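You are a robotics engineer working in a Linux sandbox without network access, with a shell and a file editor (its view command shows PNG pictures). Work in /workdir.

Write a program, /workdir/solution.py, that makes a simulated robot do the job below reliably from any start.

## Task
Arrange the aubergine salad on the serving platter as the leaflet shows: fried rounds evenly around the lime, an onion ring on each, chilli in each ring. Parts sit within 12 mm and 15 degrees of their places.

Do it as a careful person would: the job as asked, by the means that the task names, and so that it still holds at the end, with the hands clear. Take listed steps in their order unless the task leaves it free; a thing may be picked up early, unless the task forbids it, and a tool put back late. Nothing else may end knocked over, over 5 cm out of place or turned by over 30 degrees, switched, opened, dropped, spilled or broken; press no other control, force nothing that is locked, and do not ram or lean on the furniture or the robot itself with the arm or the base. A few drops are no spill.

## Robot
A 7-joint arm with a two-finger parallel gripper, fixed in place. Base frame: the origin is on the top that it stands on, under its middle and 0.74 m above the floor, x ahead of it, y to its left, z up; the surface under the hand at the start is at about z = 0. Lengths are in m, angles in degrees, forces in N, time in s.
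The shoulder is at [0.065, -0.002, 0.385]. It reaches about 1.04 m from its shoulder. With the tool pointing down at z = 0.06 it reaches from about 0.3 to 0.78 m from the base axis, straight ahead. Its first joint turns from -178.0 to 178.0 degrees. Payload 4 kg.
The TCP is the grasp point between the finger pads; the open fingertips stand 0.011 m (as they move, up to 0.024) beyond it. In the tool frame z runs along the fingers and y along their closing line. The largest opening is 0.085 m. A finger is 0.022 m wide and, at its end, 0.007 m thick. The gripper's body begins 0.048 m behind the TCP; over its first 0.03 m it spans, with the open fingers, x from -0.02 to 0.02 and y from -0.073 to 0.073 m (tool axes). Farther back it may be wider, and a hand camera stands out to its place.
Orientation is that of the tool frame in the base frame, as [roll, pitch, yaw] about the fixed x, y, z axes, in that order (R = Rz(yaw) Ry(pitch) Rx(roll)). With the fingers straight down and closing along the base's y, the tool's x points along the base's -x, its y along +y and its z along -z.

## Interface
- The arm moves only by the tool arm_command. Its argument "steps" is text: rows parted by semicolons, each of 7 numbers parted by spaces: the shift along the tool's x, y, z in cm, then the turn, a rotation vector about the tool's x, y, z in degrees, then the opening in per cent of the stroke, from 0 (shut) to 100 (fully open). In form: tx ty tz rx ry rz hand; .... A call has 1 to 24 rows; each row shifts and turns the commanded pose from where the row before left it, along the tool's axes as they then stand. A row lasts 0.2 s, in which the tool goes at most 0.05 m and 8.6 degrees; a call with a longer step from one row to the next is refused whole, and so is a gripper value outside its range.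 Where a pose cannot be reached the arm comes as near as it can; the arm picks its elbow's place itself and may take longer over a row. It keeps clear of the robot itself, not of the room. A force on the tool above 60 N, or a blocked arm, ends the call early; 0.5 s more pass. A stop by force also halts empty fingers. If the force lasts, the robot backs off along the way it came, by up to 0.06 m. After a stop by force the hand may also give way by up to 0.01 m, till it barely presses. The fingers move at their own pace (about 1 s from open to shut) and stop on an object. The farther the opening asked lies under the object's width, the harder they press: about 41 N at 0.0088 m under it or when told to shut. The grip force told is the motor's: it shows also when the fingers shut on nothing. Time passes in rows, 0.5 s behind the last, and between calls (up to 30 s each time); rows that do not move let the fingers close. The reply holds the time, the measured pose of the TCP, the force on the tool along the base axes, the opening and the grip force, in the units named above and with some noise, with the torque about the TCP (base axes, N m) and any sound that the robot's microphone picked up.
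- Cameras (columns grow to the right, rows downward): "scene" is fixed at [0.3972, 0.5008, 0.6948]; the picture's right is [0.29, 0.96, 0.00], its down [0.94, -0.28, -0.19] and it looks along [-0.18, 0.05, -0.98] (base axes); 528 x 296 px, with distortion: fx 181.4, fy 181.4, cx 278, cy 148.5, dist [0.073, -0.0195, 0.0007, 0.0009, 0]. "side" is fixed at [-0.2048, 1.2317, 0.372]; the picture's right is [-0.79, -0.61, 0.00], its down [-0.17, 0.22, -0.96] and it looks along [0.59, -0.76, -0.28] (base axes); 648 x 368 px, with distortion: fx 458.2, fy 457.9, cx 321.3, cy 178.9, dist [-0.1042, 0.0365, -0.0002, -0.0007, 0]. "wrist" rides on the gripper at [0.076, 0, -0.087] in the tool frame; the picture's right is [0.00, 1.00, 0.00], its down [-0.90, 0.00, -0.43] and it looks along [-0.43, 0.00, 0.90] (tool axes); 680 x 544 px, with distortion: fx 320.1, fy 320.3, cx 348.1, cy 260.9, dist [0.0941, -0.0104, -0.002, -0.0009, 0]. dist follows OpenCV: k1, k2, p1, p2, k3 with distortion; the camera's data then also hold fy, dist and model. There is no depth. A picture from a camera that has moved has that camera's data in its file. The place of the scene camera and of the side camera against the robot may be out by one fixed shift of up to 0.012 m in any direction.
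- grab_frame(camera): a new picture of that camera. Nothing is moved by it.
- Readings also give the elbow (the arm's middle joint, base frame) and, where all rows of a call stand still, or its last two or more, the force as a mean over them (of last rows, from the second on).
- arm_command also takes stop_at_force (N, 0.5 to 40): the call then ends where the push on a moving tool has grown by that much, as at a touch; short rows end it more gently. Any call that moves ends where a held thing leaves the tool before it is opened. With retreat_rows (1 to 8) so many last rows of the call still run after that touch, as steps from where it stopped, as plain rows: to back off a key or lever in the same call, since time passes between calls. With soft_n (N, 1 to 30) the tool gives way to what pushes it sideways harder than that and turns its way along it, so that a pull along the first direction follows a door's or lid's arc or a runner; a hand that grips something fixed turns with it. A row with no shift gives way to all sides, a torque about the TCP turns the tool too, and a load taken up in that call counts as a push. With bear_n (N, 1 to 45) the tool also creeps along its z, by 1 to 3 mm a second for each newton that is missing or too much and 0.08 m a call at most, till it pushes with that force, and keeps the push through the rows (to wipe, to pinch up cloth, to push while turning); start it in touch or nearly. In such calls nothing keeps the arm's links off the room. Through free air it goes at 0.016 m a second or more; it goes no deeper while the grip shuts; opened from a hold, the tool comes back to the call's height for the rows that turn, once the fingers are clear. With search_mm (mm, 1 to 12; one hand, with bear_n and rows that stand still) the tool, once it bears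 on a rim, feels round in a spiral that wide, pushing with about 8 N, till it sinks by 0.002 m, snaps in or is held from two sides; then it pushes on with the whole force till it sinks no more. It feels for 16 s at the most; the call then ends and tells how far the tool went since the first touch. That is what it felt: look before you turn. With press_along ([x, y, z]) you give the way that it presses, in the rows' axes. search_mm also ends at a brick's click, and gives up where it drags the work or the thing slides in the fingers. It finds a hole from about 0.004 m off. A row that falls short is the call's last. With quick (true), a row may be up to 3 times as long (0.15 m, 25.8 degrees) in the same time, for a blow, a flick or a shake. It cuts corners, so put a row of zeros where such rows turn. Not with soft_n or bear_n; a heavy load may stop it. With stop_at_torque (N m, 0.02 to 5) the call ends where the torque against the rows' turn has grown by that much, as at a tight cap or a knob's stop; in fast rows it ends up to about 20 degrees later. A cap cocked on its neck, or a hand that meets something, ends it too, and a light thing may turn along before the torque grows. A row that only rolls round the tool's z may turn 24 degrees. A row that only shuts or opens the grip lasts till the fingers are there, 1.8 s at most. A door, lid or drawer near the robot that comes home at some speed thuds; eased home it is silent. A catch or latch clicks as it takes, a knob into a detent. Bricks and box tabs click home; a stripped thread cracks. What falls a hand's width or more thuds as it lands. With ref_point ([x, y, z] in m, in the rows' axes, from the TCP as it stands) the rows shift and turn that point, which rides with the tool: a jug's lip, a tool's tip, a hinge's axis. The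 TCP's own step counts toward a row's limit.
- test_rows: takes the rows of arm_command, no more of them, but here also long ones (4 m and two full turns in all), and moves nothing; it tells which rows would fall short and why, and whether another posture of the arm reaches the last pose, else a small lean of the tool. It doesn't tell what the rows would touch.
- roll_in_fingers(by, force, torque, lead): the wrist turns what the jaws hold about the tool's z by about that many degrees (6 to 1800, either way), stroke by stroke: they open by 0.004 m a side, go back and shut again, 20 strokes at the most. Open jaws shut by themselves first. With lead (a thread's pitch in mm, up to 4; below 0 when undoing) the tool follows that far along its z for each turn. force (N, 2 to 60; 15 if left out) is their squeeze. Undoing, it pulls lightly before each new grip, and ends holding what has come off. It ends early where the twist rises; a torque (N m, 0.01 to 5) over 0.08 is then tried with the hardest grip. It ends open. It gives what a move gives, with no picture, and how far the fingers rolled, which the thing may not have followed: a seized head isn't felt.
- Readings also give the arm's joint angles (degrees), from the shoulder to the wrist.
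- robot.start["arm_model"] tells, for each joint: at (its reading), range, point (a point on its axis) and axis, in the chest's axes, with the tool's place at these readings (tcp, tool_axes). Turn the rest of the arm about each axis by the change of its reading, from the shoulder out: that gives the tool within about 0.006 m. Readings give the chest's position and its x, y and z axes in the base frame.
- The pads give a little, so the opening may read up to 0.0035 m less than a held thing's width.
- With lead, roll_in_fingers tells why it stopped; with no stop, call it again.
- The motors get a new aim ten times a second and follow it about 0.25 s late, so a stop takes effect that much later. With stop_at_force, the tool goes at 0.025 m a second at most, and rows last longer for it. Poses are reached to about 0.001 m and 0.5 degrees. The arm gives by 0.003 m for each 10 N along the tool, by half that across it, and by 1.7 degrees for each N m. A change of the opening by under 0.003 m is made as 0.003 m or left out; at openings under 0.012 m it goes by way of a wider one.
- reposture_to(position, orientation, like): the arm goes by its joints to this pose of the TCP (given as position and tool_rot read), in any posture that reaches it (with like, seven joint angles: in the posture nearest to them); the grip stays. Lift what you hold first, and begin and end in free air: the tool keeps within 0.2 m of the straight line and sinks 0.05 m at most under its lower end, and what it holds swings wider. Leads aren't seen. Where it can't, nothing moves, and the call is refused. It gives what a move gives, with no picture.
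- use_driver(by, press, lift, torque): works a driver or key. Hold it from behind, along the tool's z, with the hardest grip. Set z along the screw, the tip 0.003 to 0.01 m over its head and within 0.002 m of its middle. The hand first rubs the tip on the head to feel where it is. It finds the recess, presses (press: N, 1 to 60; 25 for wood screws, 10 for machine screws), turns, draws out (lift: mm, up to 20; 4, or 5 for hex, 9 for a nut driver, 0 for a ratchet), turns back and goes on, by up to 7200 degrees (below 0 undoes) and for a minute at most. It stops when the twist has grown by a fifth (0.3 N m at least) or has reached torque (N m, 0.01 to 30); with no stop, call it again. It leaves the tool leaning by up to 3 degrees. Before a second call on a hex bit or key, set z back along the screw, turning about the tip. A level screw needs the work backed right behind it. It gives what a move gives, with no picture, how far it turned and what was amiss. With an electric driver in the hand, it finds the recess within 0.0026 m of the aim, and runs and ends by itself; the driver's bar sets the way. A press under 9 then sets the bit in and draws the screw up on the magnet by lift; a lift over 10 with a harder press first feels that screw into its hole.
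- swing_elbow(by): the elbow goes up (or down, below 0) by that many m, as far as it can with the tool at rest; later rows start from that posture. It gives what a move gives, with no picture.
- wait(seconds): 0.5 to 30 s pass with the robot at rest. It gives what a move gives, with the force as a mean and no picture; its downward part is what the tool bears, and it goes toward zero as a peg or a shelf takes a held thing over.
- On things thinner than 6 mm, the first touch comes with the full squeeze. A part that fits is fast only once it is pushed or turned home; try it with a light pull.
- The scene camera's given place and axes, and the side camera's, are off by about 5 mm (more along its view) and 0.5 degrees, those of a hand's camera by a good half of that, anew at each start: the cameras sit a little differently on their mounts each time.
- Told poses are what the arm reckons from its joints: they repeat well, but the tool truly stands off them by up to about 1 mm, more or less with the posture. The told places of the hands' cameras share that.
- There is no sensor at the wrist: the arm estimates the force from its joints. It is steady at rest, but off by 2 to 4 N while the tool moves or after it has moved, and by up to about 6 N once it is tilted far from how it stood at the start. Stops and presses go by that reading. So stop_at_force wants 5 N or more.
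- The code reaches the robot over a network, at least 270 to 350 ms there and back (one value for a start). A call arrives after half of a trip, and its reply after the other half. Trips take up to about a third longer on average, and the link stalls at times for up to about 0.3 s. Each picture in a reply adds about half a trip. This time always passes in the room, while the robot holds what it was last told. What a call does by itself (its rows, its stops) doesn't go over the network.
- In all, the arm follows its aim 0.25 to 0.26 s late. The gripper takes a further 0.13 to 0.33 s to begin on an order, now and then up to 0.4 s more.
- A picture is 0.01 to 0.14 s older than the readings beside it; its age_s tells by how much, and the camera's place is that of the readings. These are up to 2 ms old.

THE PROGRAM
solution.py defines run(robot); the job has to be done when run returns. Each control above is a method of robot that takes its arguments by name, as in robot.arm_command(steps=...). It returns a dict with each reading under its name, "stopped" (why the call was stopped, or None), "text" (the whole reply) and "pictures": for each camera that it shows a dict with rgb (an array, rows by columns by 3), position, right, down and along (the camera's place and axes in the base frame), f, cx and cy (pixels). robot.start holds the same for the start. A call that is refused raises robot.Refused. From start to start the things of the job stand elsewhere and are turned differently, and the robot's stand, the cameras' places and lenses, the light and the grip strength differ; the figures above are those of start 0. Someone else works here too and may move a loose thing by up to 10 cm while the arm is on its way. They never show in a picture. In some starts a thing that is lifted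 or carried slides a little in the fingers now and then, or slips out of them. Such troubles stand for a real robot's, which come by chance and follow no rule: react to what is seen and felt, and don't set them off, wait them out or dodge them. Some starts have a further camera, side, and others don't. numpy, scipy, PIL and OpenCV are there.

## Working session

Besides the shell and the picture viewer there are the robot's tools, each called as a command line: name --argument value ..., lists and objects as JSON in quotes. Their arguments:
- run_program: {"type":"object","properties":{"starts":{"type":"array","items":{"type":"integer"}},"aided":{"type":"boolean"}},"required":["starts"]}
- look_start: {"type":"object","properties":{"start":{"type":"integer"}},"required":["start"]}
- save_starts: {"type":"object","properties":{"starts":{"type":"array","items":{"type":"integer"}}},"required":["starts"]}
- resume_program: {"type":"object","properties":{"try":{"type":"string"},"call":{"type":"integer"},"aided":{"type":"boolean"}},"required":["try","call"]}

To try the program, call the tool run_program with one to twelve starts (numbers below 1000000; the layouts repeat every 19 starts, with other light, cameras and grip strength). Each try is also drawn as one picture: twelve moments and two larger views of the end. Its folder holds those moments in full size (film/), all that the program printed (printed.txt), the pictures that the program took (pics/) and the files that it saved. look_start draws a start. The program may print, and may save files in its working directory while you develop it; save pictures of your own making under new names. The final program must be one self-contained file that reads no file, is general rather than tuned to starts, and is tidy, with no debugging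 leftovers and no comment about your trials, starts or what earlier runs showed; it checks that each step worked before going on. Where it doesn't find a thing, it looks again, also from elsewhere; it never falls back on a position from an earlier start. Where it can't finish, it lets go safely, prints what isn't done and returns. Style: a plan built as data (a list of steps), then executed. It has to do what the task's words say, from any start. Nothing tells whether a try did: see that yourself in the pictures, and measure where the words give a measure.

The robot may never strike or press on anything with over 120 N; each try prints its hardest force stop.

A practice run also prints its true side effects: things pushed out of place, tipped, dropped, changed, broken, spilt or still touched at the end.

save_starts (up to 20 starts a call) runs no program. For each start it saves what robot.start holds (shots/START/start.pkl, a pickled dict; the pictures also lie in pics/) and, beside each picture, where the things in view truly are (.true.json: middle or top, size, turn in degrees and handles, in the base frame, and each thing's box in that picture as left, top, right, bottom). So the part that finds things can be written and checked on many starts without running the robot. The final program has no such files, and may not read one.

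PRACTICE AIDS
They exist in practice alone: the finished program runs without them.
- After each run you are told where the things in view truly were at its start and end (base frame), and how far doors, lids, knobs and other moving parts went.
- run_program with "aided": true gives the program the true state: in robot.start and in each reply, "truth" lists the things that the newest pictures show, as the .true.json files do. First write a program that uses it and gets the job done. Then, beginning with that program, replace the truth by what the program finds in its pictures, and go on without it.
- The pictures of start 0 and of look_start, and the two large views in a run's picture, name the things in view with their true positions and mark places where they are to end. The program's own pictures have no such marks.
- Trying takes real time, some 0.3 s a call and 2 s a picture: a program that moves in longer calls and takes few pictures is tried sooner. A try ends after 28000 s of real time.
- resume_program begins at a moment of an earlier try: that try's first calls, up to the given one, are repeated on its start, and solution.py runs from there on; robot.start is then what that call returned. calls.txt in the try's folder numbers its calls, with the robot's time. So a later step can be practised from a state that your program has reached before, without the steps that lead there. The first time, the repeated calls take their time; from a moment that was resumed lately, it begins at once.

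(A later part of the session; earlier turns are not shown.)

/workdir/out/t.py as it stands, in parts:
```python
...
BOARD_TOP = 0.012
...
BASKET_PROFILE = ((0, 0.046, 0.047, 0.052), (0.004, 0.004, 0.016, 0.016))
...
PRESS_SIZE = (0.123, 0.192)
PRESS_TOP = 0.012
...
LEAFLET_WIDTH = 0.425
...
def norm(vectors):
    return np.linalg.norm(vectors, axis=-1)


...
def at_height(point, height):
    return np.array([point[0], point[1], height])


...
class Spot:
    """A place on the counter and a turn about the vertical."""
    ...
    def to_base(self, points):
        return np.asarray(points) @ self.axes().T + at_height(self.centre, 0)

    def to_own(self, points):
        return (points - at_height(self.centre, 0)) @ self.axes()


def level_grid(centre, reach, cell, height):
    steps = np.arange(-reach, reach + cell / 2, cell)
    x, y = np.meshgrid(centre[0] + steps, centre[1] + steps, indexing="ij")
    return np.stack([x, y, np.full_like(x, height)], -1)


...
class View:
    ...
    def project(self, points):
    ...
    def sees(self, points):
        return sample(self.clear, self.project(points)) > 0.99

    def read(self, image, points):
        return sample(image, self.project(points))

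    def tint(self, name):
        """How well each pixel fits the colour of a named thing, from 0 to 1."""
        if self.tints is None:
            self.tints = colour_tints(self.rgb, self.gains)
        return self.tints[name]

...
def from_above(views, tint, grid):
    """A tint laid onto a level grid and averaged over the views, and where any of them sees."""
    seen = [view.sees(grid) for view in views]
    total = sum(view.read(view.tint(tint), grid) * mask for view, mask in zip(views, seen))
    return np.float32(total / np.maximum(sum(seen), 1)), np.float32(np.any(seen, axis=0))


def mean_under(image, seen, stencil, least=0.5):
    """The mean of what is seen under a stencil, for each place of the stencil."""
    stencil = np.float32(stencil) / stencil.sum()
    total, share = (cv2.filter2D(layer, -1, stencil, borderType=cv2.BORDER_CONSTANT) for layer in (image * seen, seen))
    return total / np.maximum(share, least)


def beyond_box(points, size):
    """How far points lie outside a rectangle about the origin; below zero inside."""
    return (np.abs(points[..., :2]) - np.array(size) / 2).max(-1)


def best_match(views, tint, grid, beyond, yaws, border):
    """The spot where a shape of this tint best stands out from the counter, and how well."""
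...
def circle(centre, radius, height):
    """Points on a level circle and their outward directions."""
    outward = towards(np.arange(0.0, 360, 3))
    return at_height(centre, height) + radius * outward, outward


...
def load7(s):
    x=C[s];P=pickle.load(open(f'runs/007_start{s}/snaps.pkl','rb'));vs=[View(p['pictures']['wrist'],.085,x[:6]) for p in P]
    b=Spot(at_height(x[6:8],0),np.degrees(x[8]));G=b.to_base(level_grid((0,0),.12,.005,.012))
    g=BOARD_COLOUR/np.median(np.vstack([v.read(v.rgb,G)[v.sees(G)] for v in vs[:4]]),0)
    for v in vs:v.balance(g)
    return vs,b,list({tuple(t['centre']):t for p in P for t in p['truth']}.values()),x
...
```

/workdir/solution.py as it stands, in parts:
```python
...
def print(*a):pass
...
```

```bash
cd /workdir && cat src/a_head.py src/b_geom.py src/c_hand.py src/d_view.py
```

```text
"""Arranges the aubergine salad on the serving platter.

The hand's camera maps the counter. Each step of the plan then brings one piece to its place and
looks whether it sits there. The hand leans as far as the reach to the platter asks; a piece that
can't be taken with that lean, or that lies on its side, is first set down upright on the board.

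Lengths are in metres, angles in degrees and places in the base frame, unless stated otherwise.
"""
from dataclasses import dataclass, field, replace
from functools import lru_cache
from itertools import product

import cv2
import numpy as np
from scipy import ndimage
from scipy.optimize import least_squares, linprog
from scipy.spatial.transform import Rotation


@dataclass(frozen=True)
class Kind:
    """A kind of piece: a body of revolution, with heights counted from its middle."""
    name: str
    tint: str
    outline: tuple       # (radius, height) pairs
    flank: tuple         # the heights between which the fingers bear on it
    face: float = 0.0    # radius of its pale cut face
    hole: float = 0.0    # radius of its hole
    two_sided: bool = True

    @property
    def radius(self):
        return max(radius for radius, _ in self.outline)

    @property
    def half_height(self):
        return self.outline[-1][1]


LIME = Kind("lime half", "green", ((0.007, -0.0105), (0.0135, -0.0065), (0.018, -0.001), (0.0204, 0.005),
                                   (0.021, 0.0105)), (0.003, 0.0105), face=0.0195, two_sided=False)
ROUND = Kind("fried round", "fried", ((0.021, -0.0075), (0.023, -0.004), (0.023, 0.004), (0.021, 0.0075)),
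             (-0.005, 0.005))
RING = Kind("onion ring", "onion", ((0.0188, -0.005), (0.0188, 0.005)), (-0.004, 0.005), face=0.018, hole=0.0147)
CHILLI = Kind("chilli piece", "green", ((0.0067, -0.0065), (0.0067, 0.0065)), (-0.0055, 0.0055), face=0.0045)
KINDS = (LIME, ROUND, RING, CHILLI)

# The leaflet: where the rounds go, in the platter's own frame, and what is laid on what.
CIRCLE_RADIUS = 0.0565
CIRCLE_ANGLES = (18, 90, 162, 234, 306)
LIES_ON = {RING: ROUND, CHILLI: RING}

# The things on the counter. Profiles are radii and heights; a band or a rim is a radius and a height.
PLATTER_PROFILE = ((0, 0.081, 0.094, 0.12, 0.127), (0.006, 0.006, 0.016, 0.0212, 0.0212))
PLATTER_BAND = (0.1184, 0.0207)
PLATTER_PANELS = (15.0, 135.2, 251.8)
BOARD_SIZE = (0.28, 0.265)
BOARD_TOP = 0.012
BOARD_COLOUR = np.array([0.8, 0.655, 0.45])
BASKET_PROFILE = ((0, 0.046, 0.047, 0.052), (0.004, 0.004, 0.016, 0.016))
BASKET_RIM = (0.049, 0.015)
PRESS_SIZE = (0.123, 0.192)
PRESS_TOP = 0.012
PRESS_POSTS = ((0, 0.075, 0), (0, -0.075, 0))
POST_PROFILE = ((0, 0.008, 0.009, 0.013), (0.168, 0.168, 0.06, 0.06))
LEAFLET_WIDTH = 0.425
LEAFLET_HEIGHT = 0.275
LEAFLET_DEPTH = 0.2
LEAFLET_SLOPE = 1.74
LAMPLIGHT_GAINS = (1.1, 1.23, 1.4)

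# The robot. Blocks of the hand have two ends, each (x0, x1, y0, y1, z) in the tool's frame.
UP = np.array([0.0, 0.0, 1.0])
SHOULDER = np.array([0.06, 0.0, 0.385])
UPPER_ARM, FOREARM, HAND_LENGTH = 0.4208, 0.3143, 0.3095
WRIST_RANGE = (0.28, 0.729)
STROKE = 0.085
FINGER_LINK = 0.05715
FINGER_WIDTH = 0.022
PALM = ((-0.013, 0.013, -0.025, 0.025, -0.048), (-0.025, 0.025, -0.042, 0.042, -0.092))
HAND_FITTINGS = (((0.06, 0.1, -0.015, 0.015, -0.081), (0.035, 0.1, -0.015, 0.015, -0.12)),
                 ((0.03, 0.087, -0.047, 0.047, -0.13), (0.03, 0.087, -0.047, 0.047, -0.165)),
                 ((-0.056, -0.03, -0.016, 0.016, -0.078), (-0.056, -0.03, -0.016, 0.016, -0.12)))
CAMERA_PLACE = np.array([0.0765, 0.0, -0.087])
CAMERA_AXES = np.column_stack([[0, 1, 0], [-0.9025, 0, -0.4307], [-0.4307, 0, 0.9025]])


# ---------------------------------------------------------------- geometry

def norm(vectors):
    return np.linalg.norm(vectors, axis=-1)


def unit(vectors):
    return vectors / np.maximum(norm(vectors), 1e-12)[..., None]


def ramp(value, low, high):
    """Rises from 0 at low to 1 at high."""
    return np.clip((value - low) / (high - low), 0, 1)


def wrap(angle, period=360):
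    return (angle + period / 2) % period - period / 2


def bearing(vector):
    return np.degrees(np.arctan2(vector[..., 1], vector[..., 0]))


def towards(angle):
    """The level unit vector with this bearing."""
    angle = np.radians(angle)
    return np.stack([np.cos(angle), np.sin(angle), np.zeros_like(angle)], -1)


def at_height(point, height):
    return np.array([point[0], point[1], height])


def apart(first, second):
    """Distance as seen from above."""
    return norm(first[..., :2] - second[..., :2])


def swing(axis):
    """The shortest rotation that takes the vertical to this axis."""
    pivot = np.cross(UP, axis)
    angle = np.arctan2(norm(pivot), axis[2])
    return Rotation.from_rotvec(angle * (unit(pivot) if norm(pivot) > 1e-9 else towards(0.0)))


def tool_axes(heading, lean):
    """Tool axes with the camera on the side of heading and the fingers leaning that way."""
    heading, lean = np.broadcast_arrays(np.asarray(heading, float), np.radians(lean))
    ahead, cos, sin = towards(heading), np.cos(lean)[..., None], np.sin(lean)[..., None]
    x, z = ahead * cos + UP * sin, ahead * sin - UP * cos
    return np.stack([x, np.cross(z, x), z], -1)


@dataclass
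class Spot:
    """A place on the counter and a turn about the vertical."""
    centre: np.ndarray
    yaw: float = 0.0

    def axes(self):
        return np.column_stack([towards(self.yaw), towards(self.yaw + 90), UP])

    def to_base(self, points):
        return np.asarray(points) @ self.axes().T + at_height(self.centre, 0)

    def to_own(self, points):
        return (points - at_height(self.centre, 0)) @ self.axes()


def level_grid(centre, reach, cell, height):
    steps = np.arange(-reach, reach + cell / 2, cell)
    x, y = np.meshgrid(centre[0] + steps, centre[1] + steps, indexing="ij")
    return np.stack([x, y, np.full_like(x, height)], -1)


# ---------------------------------------------------------------- the hand's shape

def fingertip(opening):
    """How far the fingertips stand beyond the TCP: they swing forward as they shut."""
    return 0.0252 - FINGER_LINK + np.sqrt(FINGER_LINK ** 2 - (opening / 2 - 0.005) ** 2)


def finger_blocks(opening):
    """The fingers and their linkage as tapered blocks."""
    gap, tip, half = opening / 2, fingertip(opening), FINGER_WIDTH / 2
    elbow = 0.062 + 0.13 * opening
    left = [((-half, half, gap, gap + 0.007, tip), (-half, half, gap, gap + 0.007, tip - 0.038)),
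            ((-half, half, gap, gap + 0.013, tip - 0.005), (-0.013, 0.013, gap, gap + 0.028, tip - 0.04)),
            ((-0.015, 0.015, gap, gap + 0.031, tip - 0.04), (-0.02, 0.02, gap / 2, elbow, -0.06)),
            ((-0.02, 0.02, gap / 2, elbow, -0.06), (-0.02, 0.02, 0, elbow - 0.005, -0.092))]
    right = [tuple((x0, x1, -y0, -y1, z) for x0, x1, y0, y1, z in block) for block in left]
    return left + right


def block_points(block, spacing):
    """Points on the surface of a tapered block."""
    near, far = np.array(block)
    sizes = np.abs([far[1] - far[0], far[3] - far[2], far[4] - near[4]])
    shares = np.array(list(product(*(np.linspace(0, 1, int(np.ceil(s / spacing)) + 1) for s in sizes))))
    a, b, c = shares[((shares == 0) | (shares == 1)).any(1)].T
    x0, x1, y0, y1, z = (near + c[:, None] * (far - near)).T
    return np.column_stack([x0 + a * (x1 - x0), y0 + b * (y1 - y0), z])


# ---------------------------------------------------------------- pictures

def sample(image, pixels):
    flat = pixels.reshape(-1, pixels.shape[-2], 2).astype(np.float32)
    return cv2.remap(image, flat, None, cv2.INTER_LINEAR).reshape(pixels.shape[:-1] + image.shape[2:])


def disc(radius):
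    size = 2 * int(round(radius)) + 1
    return cv2.getStructuringElement(cv2.MORPH_ELLIPSE, (size, size))


def enclosed(tint):
    """The inside of a tint's patches, with their holes filled."""
    patches = cv2.morphologyEx(np.uint8(tint > 0.4), cv2.MORPH_CLOSE, disc(2))
    outlines, _ = cv2.findContours(patches, cv2.RETR_CCOMP, cv2.CHAIN_APPROX_SIMPLE)
    for outline in outlines:
        if cv2.contourArea(outline) < 8000:
            cv2.fillPoly(patches, [outline], 1)
    return np.float32(cv2.erode(patches, disc(1)))


def colour_tints(rgb, gains):
    """Soft masks of the things' colours. Redness is zero on grey, white and wood, in light or shade."""
    burnt = ramp(rgb[..., 0], 0.93, 0.99)
    r, g, b = cv2.split(rgb * gains)
    light = (r + g + b) / 3
    redness = (r - 1.7 * g + 0.7 * b) / (light + 0.1)
    yellowness = (g - b) / (light + 0.1)
    warmth = (r - b) / (light + 0.1)
    ridge = cv2.morphologyEx(b, cv2.MORPH_TOPHAT, np.ones((15, 15), np.uint8)) / (b + 0.2)
    fried = ramp(redness, 0.07, 0.19) * ramp(yellowness + 0.3 * ramp(light, 0.3, 0.1), 0.03, 0.12)
    onion = np.maximum(ramp(redness, 0.06, 0.14), ramp(ridge, 0.15, 0.3)) * ramp(yellowness, 0.22, 0.1)
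    green = ramp(-redness - 0.1 * burnt, 0.12, 0.32) * ramp(warmth, -0.03, 0.1)
    gloss = enclosed(fried) * ramp(rgb[..., 0], 0.75, 0.9)
    green = np.maximum(green, enclosed(green) * ramp(light, 0.3, 0.5))
    return {
        "light": light,
        "red": r - g,
        "fried": np.maximum(fried, gloss),
        "onion": onion,
        "onion face": onion * ramp(g / (cv2.dilate(g * (onion > 0.5), np.ones((11, 11), np.uint8)) + 0.05), 0.55, 0.85),
        "green": green,
        "green face": green * ramp(r / (g + 0.01), 0.72, 0.86),
        "crimson": ramp(redness - yellowness, 0.03, 0.15) * ramp(light, 0.15, 0.25),
        "teal": ramp(-redness, 0.2, 0.4) * ramp(warmth, 0.05, -0.05),
        "wood": ramp(warmth, 0.22, 0.38) * ramp(abs(redness), 0.22, 0.12) * ramp(light, 0.22, 0.36),
        "yellow": ramp(warmth, 0.05, 0.4),
        "pale": ramp(light, 0.35, 0.6) * ramp(warmth, 0.4, 0.25),
        "counter": ramp(light, 0.5, 0.32) * ramp(np.hypot(redness, warmth), 0.35, 0.2),
    }


class View:
    """A picture and its camera. With an opening it is the hand's, and the fingers are masked."""

    def __init__(self, picture, opening=None, mount=np.zeros(6), gains=LAMPLIGHT_GAINS):
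        self.rgb = cv2.GaussianBlur(np.float32(picture["rgb"]) / 255, (0, 0), 0.7)
        self.lens = np.array([[picture["f"], 0, picture["cx"]],
                              [0, picture.get("fy", picture["f"]), picture["cy"]], [0, 0, 1]])
        self.dist = np.array(picture.get("dist", np.zeros(5)), float)
        self.told_place = np.array(picture["position"], float)
        self.told_turn = Rotation.from_matrix(np.column_stack([picture[k] for k in ("right", "down", "along")]))
        self.set_mount(mount)
        self.balance(gains)
        self.clear = np.ones(self.rgb.shape[:2], np.float32)
        if opening is not None:
            self.mask_fingers(opening)

    def set_mount(self, mount):
        """Applies the camera's shift (m) and turn (rad) on its mount, both in its own axes."""
        self.place = self.told_place + self.told_turn.apply(mount[:3])
        self.axes = (self.told_turn * Rotation.from_rotvec(mount[3:])).as_matrix()

    def mask_fingers(self, opening):
        to_base = self.told_turn.as_matrix() @ CAMERA_AXES.T
        edge = 8 if np.any(self.place != self.told_place) else 32
        for block in finger_blocks(opening) + [PALM]:
            pixels = self.project((block_points(block, 0.02) - CAMERA_PLACE) @ to_base.T + self.told_place)
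            hull = cv2.convexHull(np.int32(pixels))
            cv2.fillConvexPoly(self.clear, hull, 0)
            cv2.polylines(self.clear, [hull], True, 0, edge)

    def project(self, points):
        local = (points - self.place) @ self.axes
        depth = np.maximum(local[..., 2], 1e-3)
        x, y = local[..., 0] / depth, local[..., 1] / depth
        r2 = np.minimum(x * x + y * y, 4)
        k1, k2, p1, p2, k3 = self.dist
        gain = 1 + r2 * (k1 + r2 * (k2 + r2 * k3))
        bent = np.stack([x * gain + 2 * p1 * x * y + p2 * (r2 + 2 * x * x),
                         y * gain + 2 * p2 * x * y + p1 * (r2 + 2 * y * y)], -1)
        return np.clip(bent * np.diag(self.lens)[:2] + self.lens[:2, 2], -9999, 9999)

    def on_level(self, pixel, height):
        """Where the ray through a pixel meets the level plane at this height."""
        x, y = cv2.undistortPoints(np.array([[pixel]], float), self.lens, self.dist).ravel()
        ray = self.axes @ [x, y, 1]
        return self.place + ray * (height - self.place[2]) / min(ray[2], -1e-3)

    def sees(self, points):
        return sample(self.clear, self.project(points)) > 0.99

    def read(self, image, points):
        return sample(image, self.project(points))

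    def tint(self, name):
        """How well each pixel fits the colour of a named thing, from 0 to 1."""
        if self.tints is None:
            self.tints = colour_tints(self.rgb, self.gains)
        return self.tints[name]

    def balance(self, gains):
        self.gains, self.tints = np.float32(gains), None
```

```bash
cd /workdir && cat src/e_fixtures.py; cat dev/load7.py; cat dev/base0.py
```

```text
# ---------------------------------------------------------------- finding the large things

def from_above(views, tint, grid):
    """A tint laid onto a level grid and averaged over the views, and where any of them sees."""
    seen = [view.sees(grid) for view in views]
    total = sum(view.read(view.tint(tint), grid) * mask for view, mask in zip(views, seen))
    return np.float32(total / np.maximum(sum(seen), 1)), np.float32(np.any(seen, axis=0))


def mean_under(image, seen, stencil, least=0.5):
    """The mean of what is seen under a stencil, for each place of the stencil."""
    stencil = np.float32(stencil) / stencil.sum()
    total, share = (cv2.filter2D(layer, -1, stencil, borderType=cv2.BORDER_CONSTANT) for layer in (image * seen, seen))
    return total / np.maximum(share, least)


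def beyond_box(points, size):
    """How far points lie outside a rectangle about the origin; below zero inside."""
    return (np.abs(points[..., :2]) - np.array(size) / 2).max(-1)


def best_match(views, tint, grid, beyond, yaws, border):
    """The spot where a shape of this tint best stands out from the counter, and how well."""
    inside, seen = from_above(views, tint, grid)
    around, _ = from_above(views, "counter", grid)
    cell = grid[1, 0, 0] - grid[0, 0, 0]
    stencil = level_grid((0, 0), cell * round(0.24 / cell), cell, 0)
    found = []
    for yaw in yaws:
        distance = beyond(Spot(np.zeros(3), yaw).to_own(stencil))
        score = mean_under(inside, seen, distance < 0) * mean_under(around, seen, (distance > 0) & (distance < border))
        peak = np.unravel_index(score.argmax(), score.shape)
        found.append((Spot(at_height(grid[peak], 0), float(yaw)), score[peak]))
    return max(found, key=lambda match: match[1])


def spot_board(views):
    """The cutting board's rough spot, its yaw known only up to quarter turns."""
    grid = level_grid((0.3, 0), 1.0, 0.008, BOARD_TOP)
    board, score = best_match(views, "wood", grid, lambda p: beyond_box(p, (0.272, 0.272)), range(0, 90, 3), 0.028)
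    return board if score > 0.25 else None


def find_press(views, board):
    grid = level_grid(board.centre, 0.5, 0.003, PRESS_TOP)
    press, score = best_match(views, "teal", grid, lambda p: beyond_box(p, PRESS_SIZE),
                              board.yaw + np.arange(-90, 90, 3), 0.012)
    return press if score > 0.25 else None


def find_leaflets(views, board):
    """The middle of each leaflet's foot, found by the corner that faces the gap between them."""
    leaflets = []
    for side in (1, -1):
        def beyond(points, side=side):
            x, y = points[..., 0], points[..., 1] * side
            return np.where(x < 0.012, np.maximum(-x, -y), 1.0)

        grid = level_grid(board.to_base([0.18, -0.1, 0]), 0.42, 0.003, 0.004)
        corner, score = best_match(views, "pale", grid, beyond, board.yaw + np.arange(-10, 11), 0.014)
        if score > 0.4:
            leaflets.append(Spot(corner.to_base([0, side * LEAFLET_WIDTH / 2, 0]), corner.yaw))
    return leaflets


def circle(centre, radius, height):
    """Points on a level circle and their outward directions."""
    outward = towards(np.arange(0.0, 360, 3))
    return at_height(centre, height) + radius * outward, outward


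def board_edge(board):
    """Points on the board's upper edge and their outward directions."""
    outward = towards(np.repeat([0.0, 90, 180, 270], 30))
    along = np.tile(np.linspace(-0.45, 0.45, 30), 4)[:, None] * np.cross(UP, outward)
    points = (outward / 2 + along) * [*BOARD_SIZE, 0] + (BOARD_TOP - 0.0015) * UP
    return board.to_base(points), outward @ board.axes().T


def trace(view, tint, line, reach, ridge):
    """Follows a ridge or a falling edge near a line. Gives a function: a line's misses, in pixels."""
    points, outward = line
    step, along = 0.0004, np.cross(UP, outward)
    offsets = np.arange(-reach, reach, step)
    across = points[:, None] + offsets[:, None] * outward[:, None]
    profile = sum(view.read(view.tint(tint), across + shift * along[:, None]) for shift in np.linspace(-0.003, 0.003, 5))
    response = -ndimage.gaussian_filter1d(profile, 4 if ridge else 2, order=2 if ridge else 1, mode="nearest")
    best = response[:, 1:-1].argmax(1) + 1
    before, peak, after = (response[np.arange(len(best)), best + k] for k in (-1, 0, 1))
    offset = offsets[best] + step * np.clip((before - after) / np.minimum(before - 2 * peak + after, -1e-9) / 2, -1, 1)
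    good = view.sees(across).all(1) & (ridge | (((view.place - points) * outward).sum(1) < 0))
    if good.any():
        good &= peak > 0.4 * np.percentile(peak[good], 75)
    pixels = view.project(points + offset[:, None] * outward)
    normals = unit(view.project(points + 0.001 * along) - view.project(points))[:, ::-1] * [1, -1]
    return lambda moved: ((view.project(moved[0]) - pixels) * normals).sum(1)[good]


def fit_circle(views, tint, centre, rim):
    """The middle of a ridge-like circle near centre, or None where too little of it is found."""
    for reach in (0.008, 0.005):
        traces = [trace(view, tint, circle(centre, *rim), reach, True) for view in views]

        def misses(xy, traces=traces):
            return np.concatenate([found(circle(xy, *rim)) for found in traces])

        if len(misses(centre)) < 25:
            return None
        fit = least_squares(misses, centre[:2], loss="cauchy", x_scale=0.002)
        centre = at_height(fit.x, 0)
    return centre if np.mean(abs(fit.fun) < 2.5) > 0.6 else None


def find_basket(views, board):
    grid = level_grid(board.centre, 0.45, 0.003, BASKET_RIM[1])
    basket, score = best_match(views, "wood", grid, lambda p: norm(p) - BASKET_PROFILE[0][-1], [0], 0.015)
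    if score < 0.35:
        return None
    centre = fit_circle(views, "light", basket.centre, BASKET_RIM)
    return basket if centre is None else Spot(centre)


def find_platter(views, near, reach):
    """The platter's middle, by the red band on its rim."""
    grid = level_grid(near, reach + 0.14, 0.003, PLATTER_BAND[1])
    band, seen = from_above(views, "crimson", grid)
    off = abs(norm(level_grid((0, 0), 0.135, 0.003, 0)) - PLATTER_BAND[0])
    score = mean_under(band, seen, off < 0.003, 0.25) - mean_under(band, seen, (off > 0.006) & (off < 0.015), 0.25)
    peak = np.unravel_index(score.argmax(), score.shape)
    return fit_circle(views, "red", grid[peak], PLATTER_BAND) if score[peak] > 0.12 else None


def platter_yaw(views, centre):
    """The platter's turn, by the three unevenly spaced white panels in its yellow rim."""
    angles = np.arange(0, 360, 0.5)
    rim = centre + np.linspace(0.098, 0.113, 8)[:, None, None] * towards(angles) + 0.018 * UP
    yellow, seen = from_above(views, "yellow", rim)
    yellow = np.where(seen > 0, yellow, np.median(yellow[seen > 0])).mean(0)
    off = abs(wrap(angles[:, None] - PLATTER_PANELS)).min(1)
    pattern = (off < 14) - 2.0 * (off < 7)
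    return angles[np.argmax([yellow @ np.roll(pattern, k) for k in range(len(angles))])]


def calibrate(views, board, platter):
    """Fits the camera's mount, the board and the platter's middle to all views at once."""
    def lines(x):
        return board_edge(Spot(x[6:8], np.degrees(x[8]))), circle(x[9:], *PLATTER_BAND)

    def misses(x, traces):
        edge, band = lines(x)
        parts = [x[:6] / np.repeat([0.003, 0.005], 3)]
        for view, (on_edge, on_band) in zip(views, traces):
            view.set_mount(x[:6])
            parts += [on_edge(edge), on_band(band)]
        return np.concatenate(parts)

    x = np.r_[np.zeros(6), board.centre[:2], np.radians(board.yaw), platter[:2]]
    for reach in (0.022, 0.008, 0.005):
        edge, band = lines(x)
        for view in views:
            view.set_mount(x[:6])
        traces = [(trace(view, "light", edge, reach, False), trace(view, "red", band, 0.008, True)) for view in views]
        x = least_squares(misses, x, args=(traces,), loss="cauchy", x_scale=0.003).x
    return x[:6], Spot(at_height(x[6:8], 0), np.degrees(x[8])), at_height(x[9:], 0)

import pickle,time
np.set_printoptions(precision=2,suppress=True,linewidth=200)
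C=pickle.load(open('out/cal7.pkl','rb'))
def load7(s):
    x=C[s];P=pickle.load(open(f'runs/007_start{s}/snaps.pkl','rb'));vs=[View(p['pictures']['wrist'],.085,x[:6]) for p in P]
    b=Spot(at_height(x[6:8],0),np.degrees(x[8]));G=b.to_base(level_grid((0,0),.12,.005,.012))
    g=BOARD_COLOUR/np.median(np.vstack([v.read(v.rgb,G)[v.sees(G)] for v in vs[:4]]),0)
    for v in vs:v.balance(g)
    return vs,b,list({tuple(t['centre']):t for p in P for t in p['truth']}.values()),x
import numpy as np, cv2, time, pickle
from scipy.spatial.transform import Rotation as Rot
def unit(v): return np.asarray(v,float)/np.linalg.norm(v)
def tool_frame(heading, lean):
    h,l=np.radians([heading,lean])
    f=np.array([np.cos(h),np.sin(h),0]);up=np.array([0,0,1.])
    x=f*np.cos(l)+up*np.sin(l); z=f*np.sin(l)-up*np.cos(l)
    return np.column_stack([x,np.cross(z,x),z])
def pose(r): return np.array(r['position'],float),Rot.from_euler('xyz',r['tool_rot'],degrees=True).as_matrix()
def rows(p,R,p1,R1,hand,step=.045,turn=8):
    rv=Rot.from_matrix(R.T@R1).as_rotvec()
    n=max(1,int(np.ceil(max(np.linalg.norm(p1-p)/step,np.degrees(np.linalg.norm(rv))/turn))))
    out=[]
    for i in range(n):
        Ri=R@Rot.from_rotvec(rv*i/n).as_matrix()
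        out.append([*(Ri.T@(p1-p)/n*100),*np.degrees(rv/n),hand])
    return out
def txt(rs): return '; '.join(' '.join(f'{v:.4f}' for v in r) for r in rs)
class A:
    def __init__(s,robot): s.robot=robot;s.r=robot.start;s.pics=[]
    def go(s,p1,R1,hand=100,step=.045,**kw):
        rs=rows(*pose(s.r),np.array(p1,float),R1,hand,step)
        for i in range(0,len(rs),24):
            t=time.time();s.r=s.robot.arm_command(steps=txt(rs[i:i+24]),**kw)
            p,R=pose(s.r)
            print('go',len(rs),np.round(p1,4),'err',np.round((p-p1)*1000,1),np.round(Rot.from_matrix(R1.T@R).as_rotvec(degrees=True),1),s.r['stopped'],list(s.r.get('pictures',{})),s.r['joint angles'],s.r['contact_force'],s.r['grip_width'],s.r['finger_force'],'t',s.r['time_s'],round(time.time()-t,2))
    def jump(s,p1,R1,like=None):
        t=time.time()
        kw={} if like is None else dict(like=like)
        s.r=s.robot.reposture_to(position=[float(v) for v in p1],orientation=[float(v) for v in Rot.from_matrix(R1).as_euler('xyz',degrees=True)],**kw)
        print('jump',s.r['text'],time.time()-t)
    def snap(s,cam='wrist'):
        t=time.time();r=s.robot.grab_frame(camera=cam)
        s.pics.append(r);print('snap',len(s.pics)-1,cam,round(time.time()-t,2));return r
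    def save(s): pickle.dump(s.pics,open('snaps.pkl','wb'))
    def still(s,hand,n=3):
        s.r=s.robot.arm_command(steps=txt([[0]*6+[hand]]*n))
        print('still',round(hand*.85,1),s.r['position'],s.r['tool_rot'],s.r['stopped'],s.r['contact_force'],'w',s.r['grip_width'],'F',s.r['finger_force'],s.r.get('sound'),'t',s.r['time_s'])
def tip(w): return .0245-.05715*(1-np.sqrt(1-((w/2-.005)/.05715)**2))
def pct(w): return w/.085*100
```

View /workdir/start0/pics/000_scene.png

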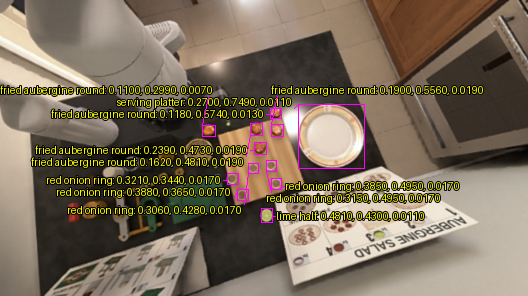

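```bash
cd /workdir && cat dev/board1.py; (cat src/[a-e]_*.py dev/load7.py; cat <<'E'
for s in (7,):
    vs,b,T,x=load7(s)
    ims=[np.uint8(np.clip(v.rgb*v.gains,0,1)*255)[...,::-1] for v in vs]
    cv2.imwrite('out/a.png',np.vstack([np.hstack(ims[0:3]),np.hstack(ims[3:6])]))
    for t in T: print(t['name'],np.round(b.to_own(np.array(t['centre'])),3).tolist(),t.get('size'),t.get('yaw'),t.get('tilt'))
E
) > out/t.py && python out/t.py
```

```text
def colours(rgb):
    hsv=cv2.cvtColor(cv2.GaussianBlur(rgb.astype(np.float32)/255,(0,0),0.8),cv2.COLOR_RGB2HSV)
    return hsv[...,0],hsv[...,1],hsv[...,2]
def rough_board(vs):
    G=level_grid((.3,0),1.0,.008,.012);K=level_grid((0,0),.24,.008,0);S=np.zeros((18,)+G.shape[:2])
    for v in vs:
        h,s,val=colours(v.rgb)
        wood=ramp(h,17,23)*ramp(h,44,38)*ramp(s,.3,.42)*ramp(s,.8,.7)*ramp(val,.25,.36)
        dark=ramp(val,.45,.3)
        uv=v.proj(G).astype('f4')
        W=cv2.remap(wood,uv,None,cv2.INTER_LINEAR);D=cv2.remap(dark,uv,None,cv2.INTER_LINEAR)
        for yaw in range(0,90,5):
            q=np.abs(Spot(np.zeros(3),yaw).to_own(K))[...,:2].max(-1)-.136
            a=(q<-.004).astype('f4');b=((q>.004)&(q<.028)).astype('f4')
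            S[yaw//5]+=cv2.filter2D(W,-1,a/a.sum())*cv2.filter2D(D,-1,b/b.sum())
    i=np.unravel_index(S.argmax(),S.shape)
    return Spot(G[i[1:]],wrap(i[0]*5+22,90)-22)
def run(robot):
    a=A(robot);b=rough_board([V(p) for p in robot.start['pictures'].values()])
    sh=np.array([.06,0,0]);p,R=pose(a.r);a.go(at_height(sh+unit(at_height(p-sh,0))*.42,.40),R)
    az=bearing(b.centre-sh)
    a.jump(at_height(sh+towards(az)*.42,.38),tool_frame(az,10),like=[float(az),15,0,100,0,55,0])
    for x,y,dh,z in [(-.03,-.03,0,.42),(.14,-.10,-35,.42),(-.03,-.2,30,.40),(-.22,-.05,60,.42),(-.22,.15,0,.42),(-.03,.22,-40,.40),(-.02,.27,0,.28),(.03,.0,70,.30)]:
        c=b.to_base([x,y,z]);az=bearing(c-sh);r=apart(c,sh)
        c=at_height(sh+towards(az)*max(r,.36),z)
        R=tool_frame(az+dh,25 if abs(dh)<45 and r>.42 else 12)
        a.go(c-R@[.076,0,-.087],R);a.still(100,1);a.snap()
    a.save();print('\n'*3000,b)
serving platter [0.011, 0.301, 0.011] [0.252, 0.252, 0.021] 138.0 0
lime half [0.151, -0.102, 0.015] [0.042, 0.042, 0.021] -34.0 43
fried aubergine round [-0.086, -0.124, 0.019] [0.046, 0.046, 0.015] 124.0 0
red onion ring [0.063, 0.02, 0.017] [0.038, 0.037, 0.01] -13.0 0
green chilli piece [-0.003, -0.081, 0.019] [0.014, 0.013, 0.013] -103.0 0
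fried aubergine round [-0.047, 0.127, 0.019] [0.046, 0.046, 0.015] 34.0 0
red onion ring [-0.2, 0.003, 0.005] [0.038, 0.037, 0.01] -46.0 0
green chilli piece [0.263, -0.092, 0.007] [0.014, 0.013, 0.013] 137.0 0
fried aubergine round [0.034, 0.099, 0.019] [0.046, 0.046, 0.015] 97.0 0
red onion ring [-0.114, 0.128, 0.017] [0.038, 0.037, 0.01] -107.0 0
green chilli piece [-0.147, 0.235, 0.007] [0.014, 0.013, 0.013] -114.0 0
fried aubergine round [0.104, 0.099, 0.019] [0.046, 0.046, 0.015] 168.0 0
red onion ring [-0.115, -0.199, 0.009] [0.038, 0.037, 0.01] 79.0 0
green chilli piece [-0.028, -0.182, 0.007] [0.014, 0.013, 0.013] 70.0 0
fried aubergine round [-0.191, -0.109, 0.007] [0.046, 0.046, 0.015] 118.0 0
red onion ring [-0.014, 0.012, 0.017] [0.038, 0.037, 0.01] -3.0 0
green chilli piece [0.229, -0.044, 0.007] [0.014, 0.013, 0.013] 103.0 0
```

View /workdir/out/a.png

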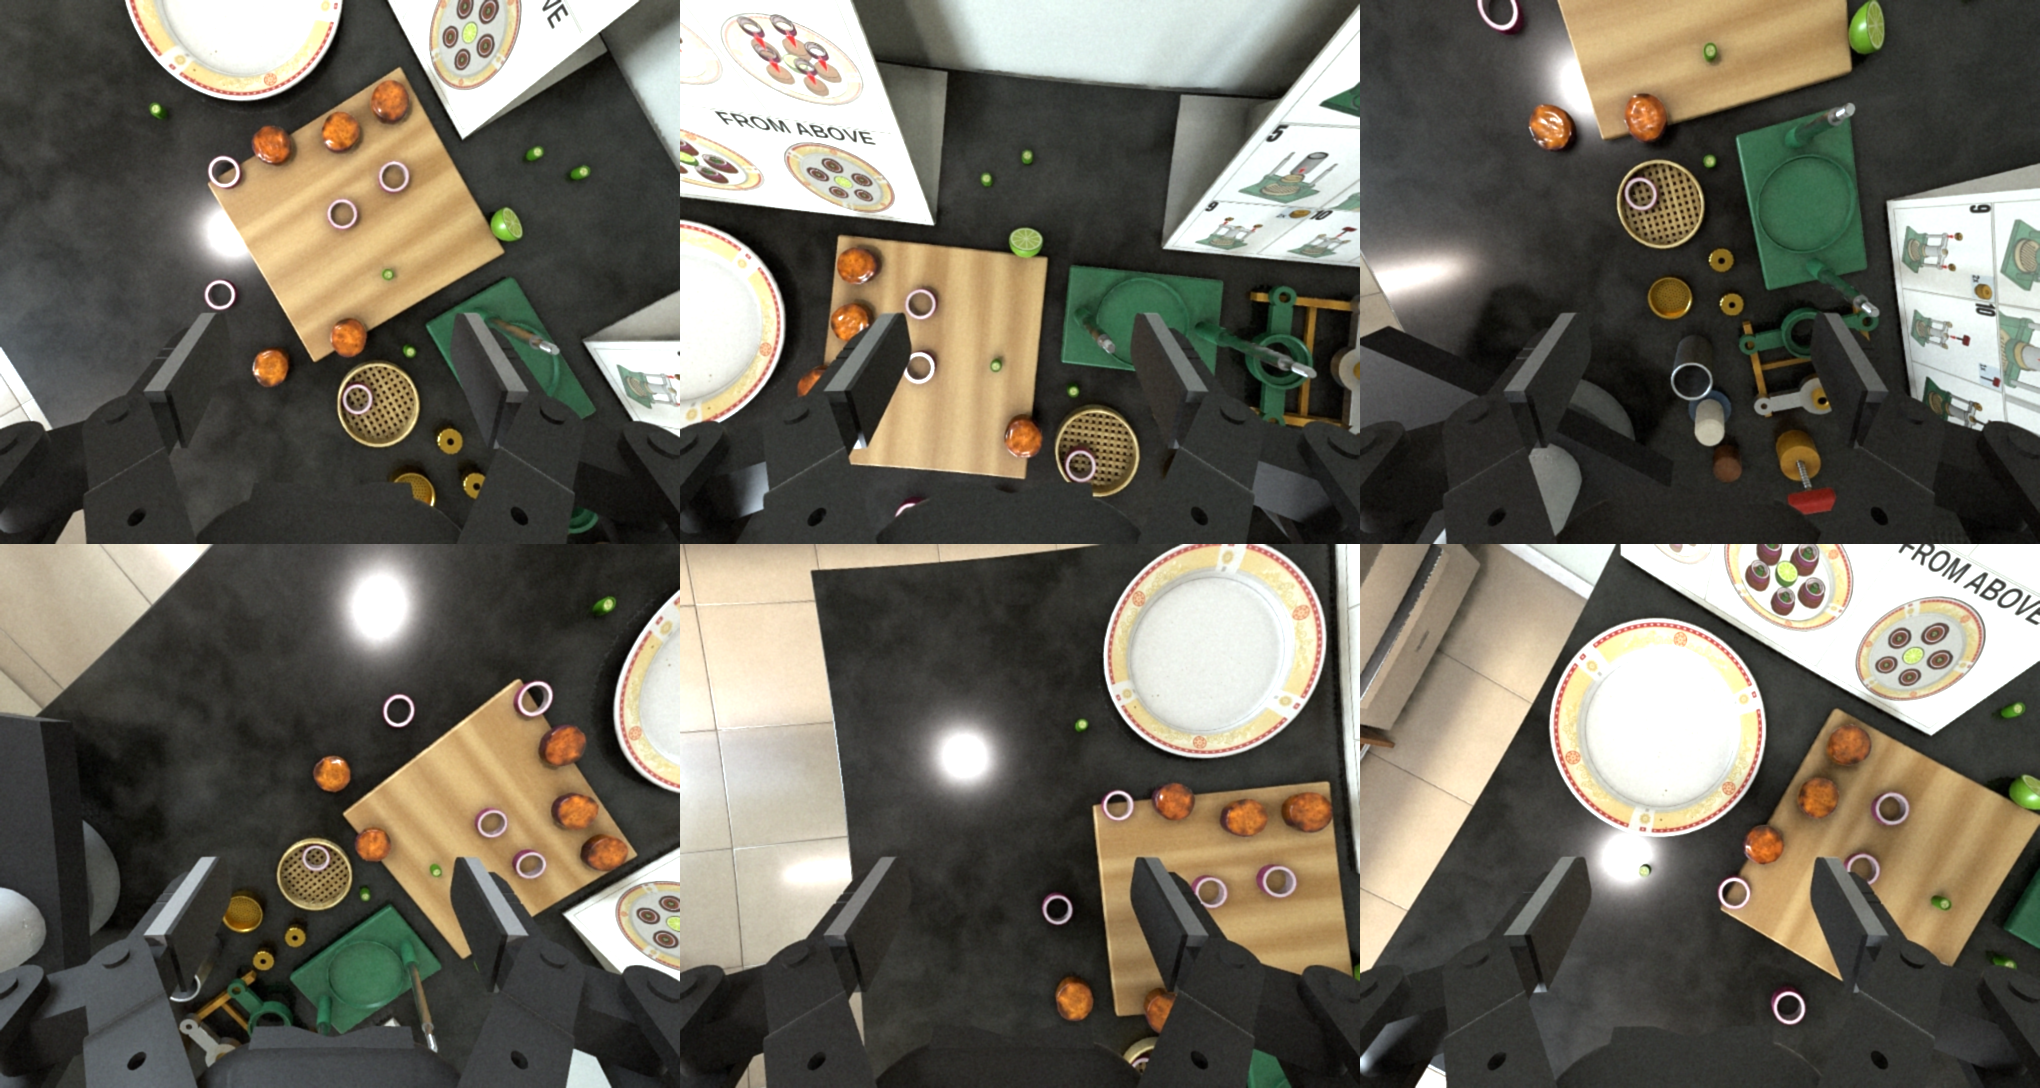

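```bash
cd /workdir && python - <<'E'
import re
s=open('src/e_fixtures.py').read()
a=s.index('def best_match'); b=s.index('def circle(')
new='''def best_match(views, grid, pattern, yaws):
    """The spot that best fits a pattern, and how well. A pattern gives (tint, region) pairs for points."""
    cell = grid[1, 0, 0] - grid[0, 0, 0]
    stencil = level_grid((0, 0), cell * round(0.24 / cell), cell, 0)
    layers = {tint: from_above(views, tint, grid) for tint, _ in pattern(stencil)}
    found = []
    for yaw in yaws:
        regions = pattern(Spot(np.zeros(3), yaw).to_own(stencil))
        score = np.prod([mean_under(*layers[tint], region) for tint, region in regions], axis=0)
        peak = np.unravel_index(score.argmax(), score.shape)
        found.append((Spot(at_height(grid[peak], 0), float(yaw)), score[peak]))
    return max(found, key=lambda match: match[1])


def island(tint, beyond, border):
    """The pattern of a shape with bare counter around it."""
    return (tint, beyond < 0), ("counter", (beyond > 0) & (beyond < border))


def spot_board(views):
    """The cutting board's rough spot, its yaw known only up to quarter turns."""
    grid = level_grid((0.3, 0), 1.0, 0.008, BOARD_TOP)
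    board, score = best_match(views, grid, lambda p: island("wood", beyond_box(p, (0.272, 0.272)), 0.028), range(0, 90, 3))
    return board if score > 0.25 else None


def find_press(views, board):
    grid = level_grid(board.centre, 0.5, 0.003, PRESS_TOP)
    press, score = best_match(views, grid, lambda p: island("teal", beyond_box(p, PRESS_SIZE), 0.012),
                              board.yaw + np.arange(-90, 90, 3))
    return press if score > 0.25 else None


def find_leaflets(views, board):
    """The middle of each leaflet's foot, found by the corner that faces the gap between them."""
    leaflets = []
    for side in (1, -1):
        def corner_pattern(points, side=side):
            x, y = points[..., 0], points[..., 1] * side
            sheet, front = (x > 0) & (x < 0.01), (x < 0) & (x > -0.01)
            return (("pale", sheet & (y > 0)), ("pale", sheet & (y > 0) & (y < 0.02)), ("counter", front & (y > 0)),
                    ("counter", (abs(x) < 0.007) & (y < 0) & (y > -0.02)))

        grid = level_grid(board.to_base([0.18, -0.1, 0]), 0.42, 0.003, 0.004)
        corner, score = best_match(views, grid, corner_pattern, board.yaw + np.arange(-10, 11))
        print(round(score,2),end=' ')
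        if score > 0.15:
            leaflets.append(Spot(corner.to_base([0, side * LEAFLET_WIDTH / 2, 0]), corner.yaw))
    return leaflets


'''
s=s[:a]+new+s[b:]
s=s.replace('''best_match(views, "wood", grid, lambda p: norm(p) - BASKET_PROFILE[0][-1], [0], 0.015)''','''best_match(views, grid, lambda p: island("wood", norm(p) - BASKET_PROFILE[0][-1], 0.015), [0])''')
open('src/e_fixtures.py','w').write(s)
E
(cat src/[a-e]_*.py dev/load7.py; cat <<'E'
ims=[]
for s in C:
    vs,b,T,x=load7(s)
    L=find_leaflets(vs,b)
    print(s,[(np.round(b.to_own(l.centre)[:2],3).tolist(),round(l.yaw-b.yaw,1)) for l in L])
    G=b.to_base(level_grid((.1,-.1),.4,.002,.004))
    seen=[v.sees(G) for v in vs]
    im=sum(v.read(v.rgb*v.gains,G)*m[...,None] for v,m in zip(vs,seen))/np.maximum(sum(seen),1)[...,None]
    im=np.ascontiguousarray(np.uint8(np.clip(im,0,1)*255)[...,::-1])
    for l in L:
        q=(b.to_own(l.to_base([[0,-LEAFLET_WIDTH/2,0],[0,LEAFLET_WIDTH/2,0],[.2,LEAFLET_WIDTH/2,0],[.2,-LEAFLET_WIDTH/2,0]]))[:,:2]-[-.3,-.5])/.002
        cv2.polylines(im,[np.int32(q[:,::-1])],True,(0,0,255),1)
    ims.append(im[150:])
cv2.imwrite('out/a.png',np.vstack([np.hstack(ims[0:5]),np.hstack(ims[5:10])]))
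E
) > out/t.py && time python out/t.py
```

```text
0.79 0.85 1 [([0.164, 0.229], np.float64(1.0)), ([0.165, -0.492], np.float64(0.0))]
0.86 0.84 10 [([0.167, 0.231], np.float64(0.0)), ([0.165, -0.493], np.float64(0.0))]
0.83 0.72 11 [([0.161, 0.229], np.float64(0.0)), ([0.164, -0.491], np.float64(-1.0))]
0.85 0.85 12 [([0.167, 0.231], np.float64(0.0)), ([0.165, -0.493], np.float64(0.0))]
0.79 0.76 17 [([0.164, 0.242], np.float64(-2.0)), ([0.167, -0.491], np.float64(0.0))]
0.84 0.84 2 [([0.167, 0.231], np.float64(0.0)), ([0.164, -0.491], np.float64(-1.0))]
0.85 0.82 3 [([0.165, 0.233], np.float64(0.0)), ([0.167, -0.491], np.float64(0.0))]
0.75 0.76 4 [([0.165, 0.236], np.float64(1.0)), ([0.153, -0.49], np.float64(-1.0))]
0.73 0.84 5 [([0.16, 0.244], np.float64(-1.0)), ([0.165, -0.492], np.float64(0.0))]
0.83 0.87 7 [([0.165, 0.233], np.float64(0.0)), ([0.167, -0.491], np.float64(0.0))]
real	1m10.087s
user	1m7.371s
sys	0m0.952s
```

View /workdir/out/a.png

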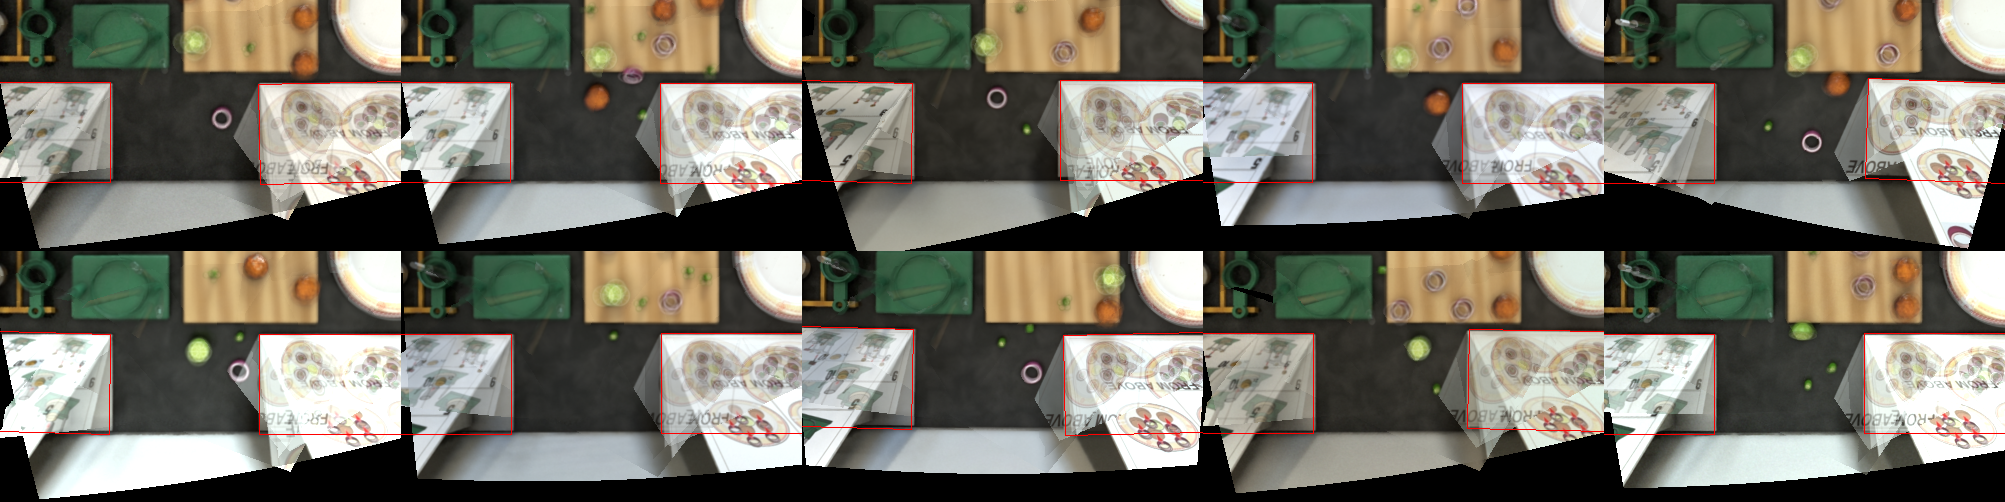

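```bash
cd /workdir && sed -i '/print(round(score,2),end/d' src/e_fixtures.py && sed -i 's/if score > 0.15:\n            leaflets/XX/' src/e_fixtures.py && (cat src/[a-e]_*.py dev/load7.py; cat <<'E'
rows=[]
for s in (7,10,3,17):
    vs,b,T,x=load7(s)
    r1=[];r2=[]
    T=[t for t in T if 'platter' not in t['name']]
    T.sort(key=lambda t:(-abs(t['tilt'])))
    for t in T[:16]:
        c=np.array(t['centre'])
        ok=[v for v in vs if v.sees(c+np.array([[.03,0,0],[-.03,0,0],[0,.03,0],[0,-.03,0]])).all()]
        if not ok: ok=vs[:1]
        v=min(ok,key=lambda v:norm(v.place-c))
        u=v.project(c);R=320*(.032 if 'chilli' not in t['name'] else .016)/norm(v.place-c)
        M=np.array([[R/60,0,u[0]-R],[0,R/60,u[1]-R]])
        crop=lambda im:cv2.warpAffine(im,M,(120,120),flags=cv2.WARP_INVERSE_MAP|cv2.INTER_LINEAR)
        n='fried' if 'round' in t['name'] else 'onion' if 'ring' in t['name'] else 'green'
        a=np.ascontiguousarray(crop(v.rgb*v.gains)[...,::-1]);cv2.putText(a,str(t['tilt']),(2,12),0,.45,(0,1,1),1);r1.append(a)
        f=v.tint(n+' face') if n!='fried' else v.tint(n)*0
        r2.append(crop(np.dstack([f,v.tint(n),f])))
    while len(r1)<16: r1.append(r1[0]*0);r2.append(r1[0]*0)
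    rows+=[np.hstack(r1),np.hstack(r2)]
cv2.imwrite('out/a.png',np.uint8(np.clip(np.vstack(rows),0,1)*255))
E
) > out/t.py && time python out/t.py
```

```text
real	0m4.674s
user	0m4.238s
sys	0m0.481s
```

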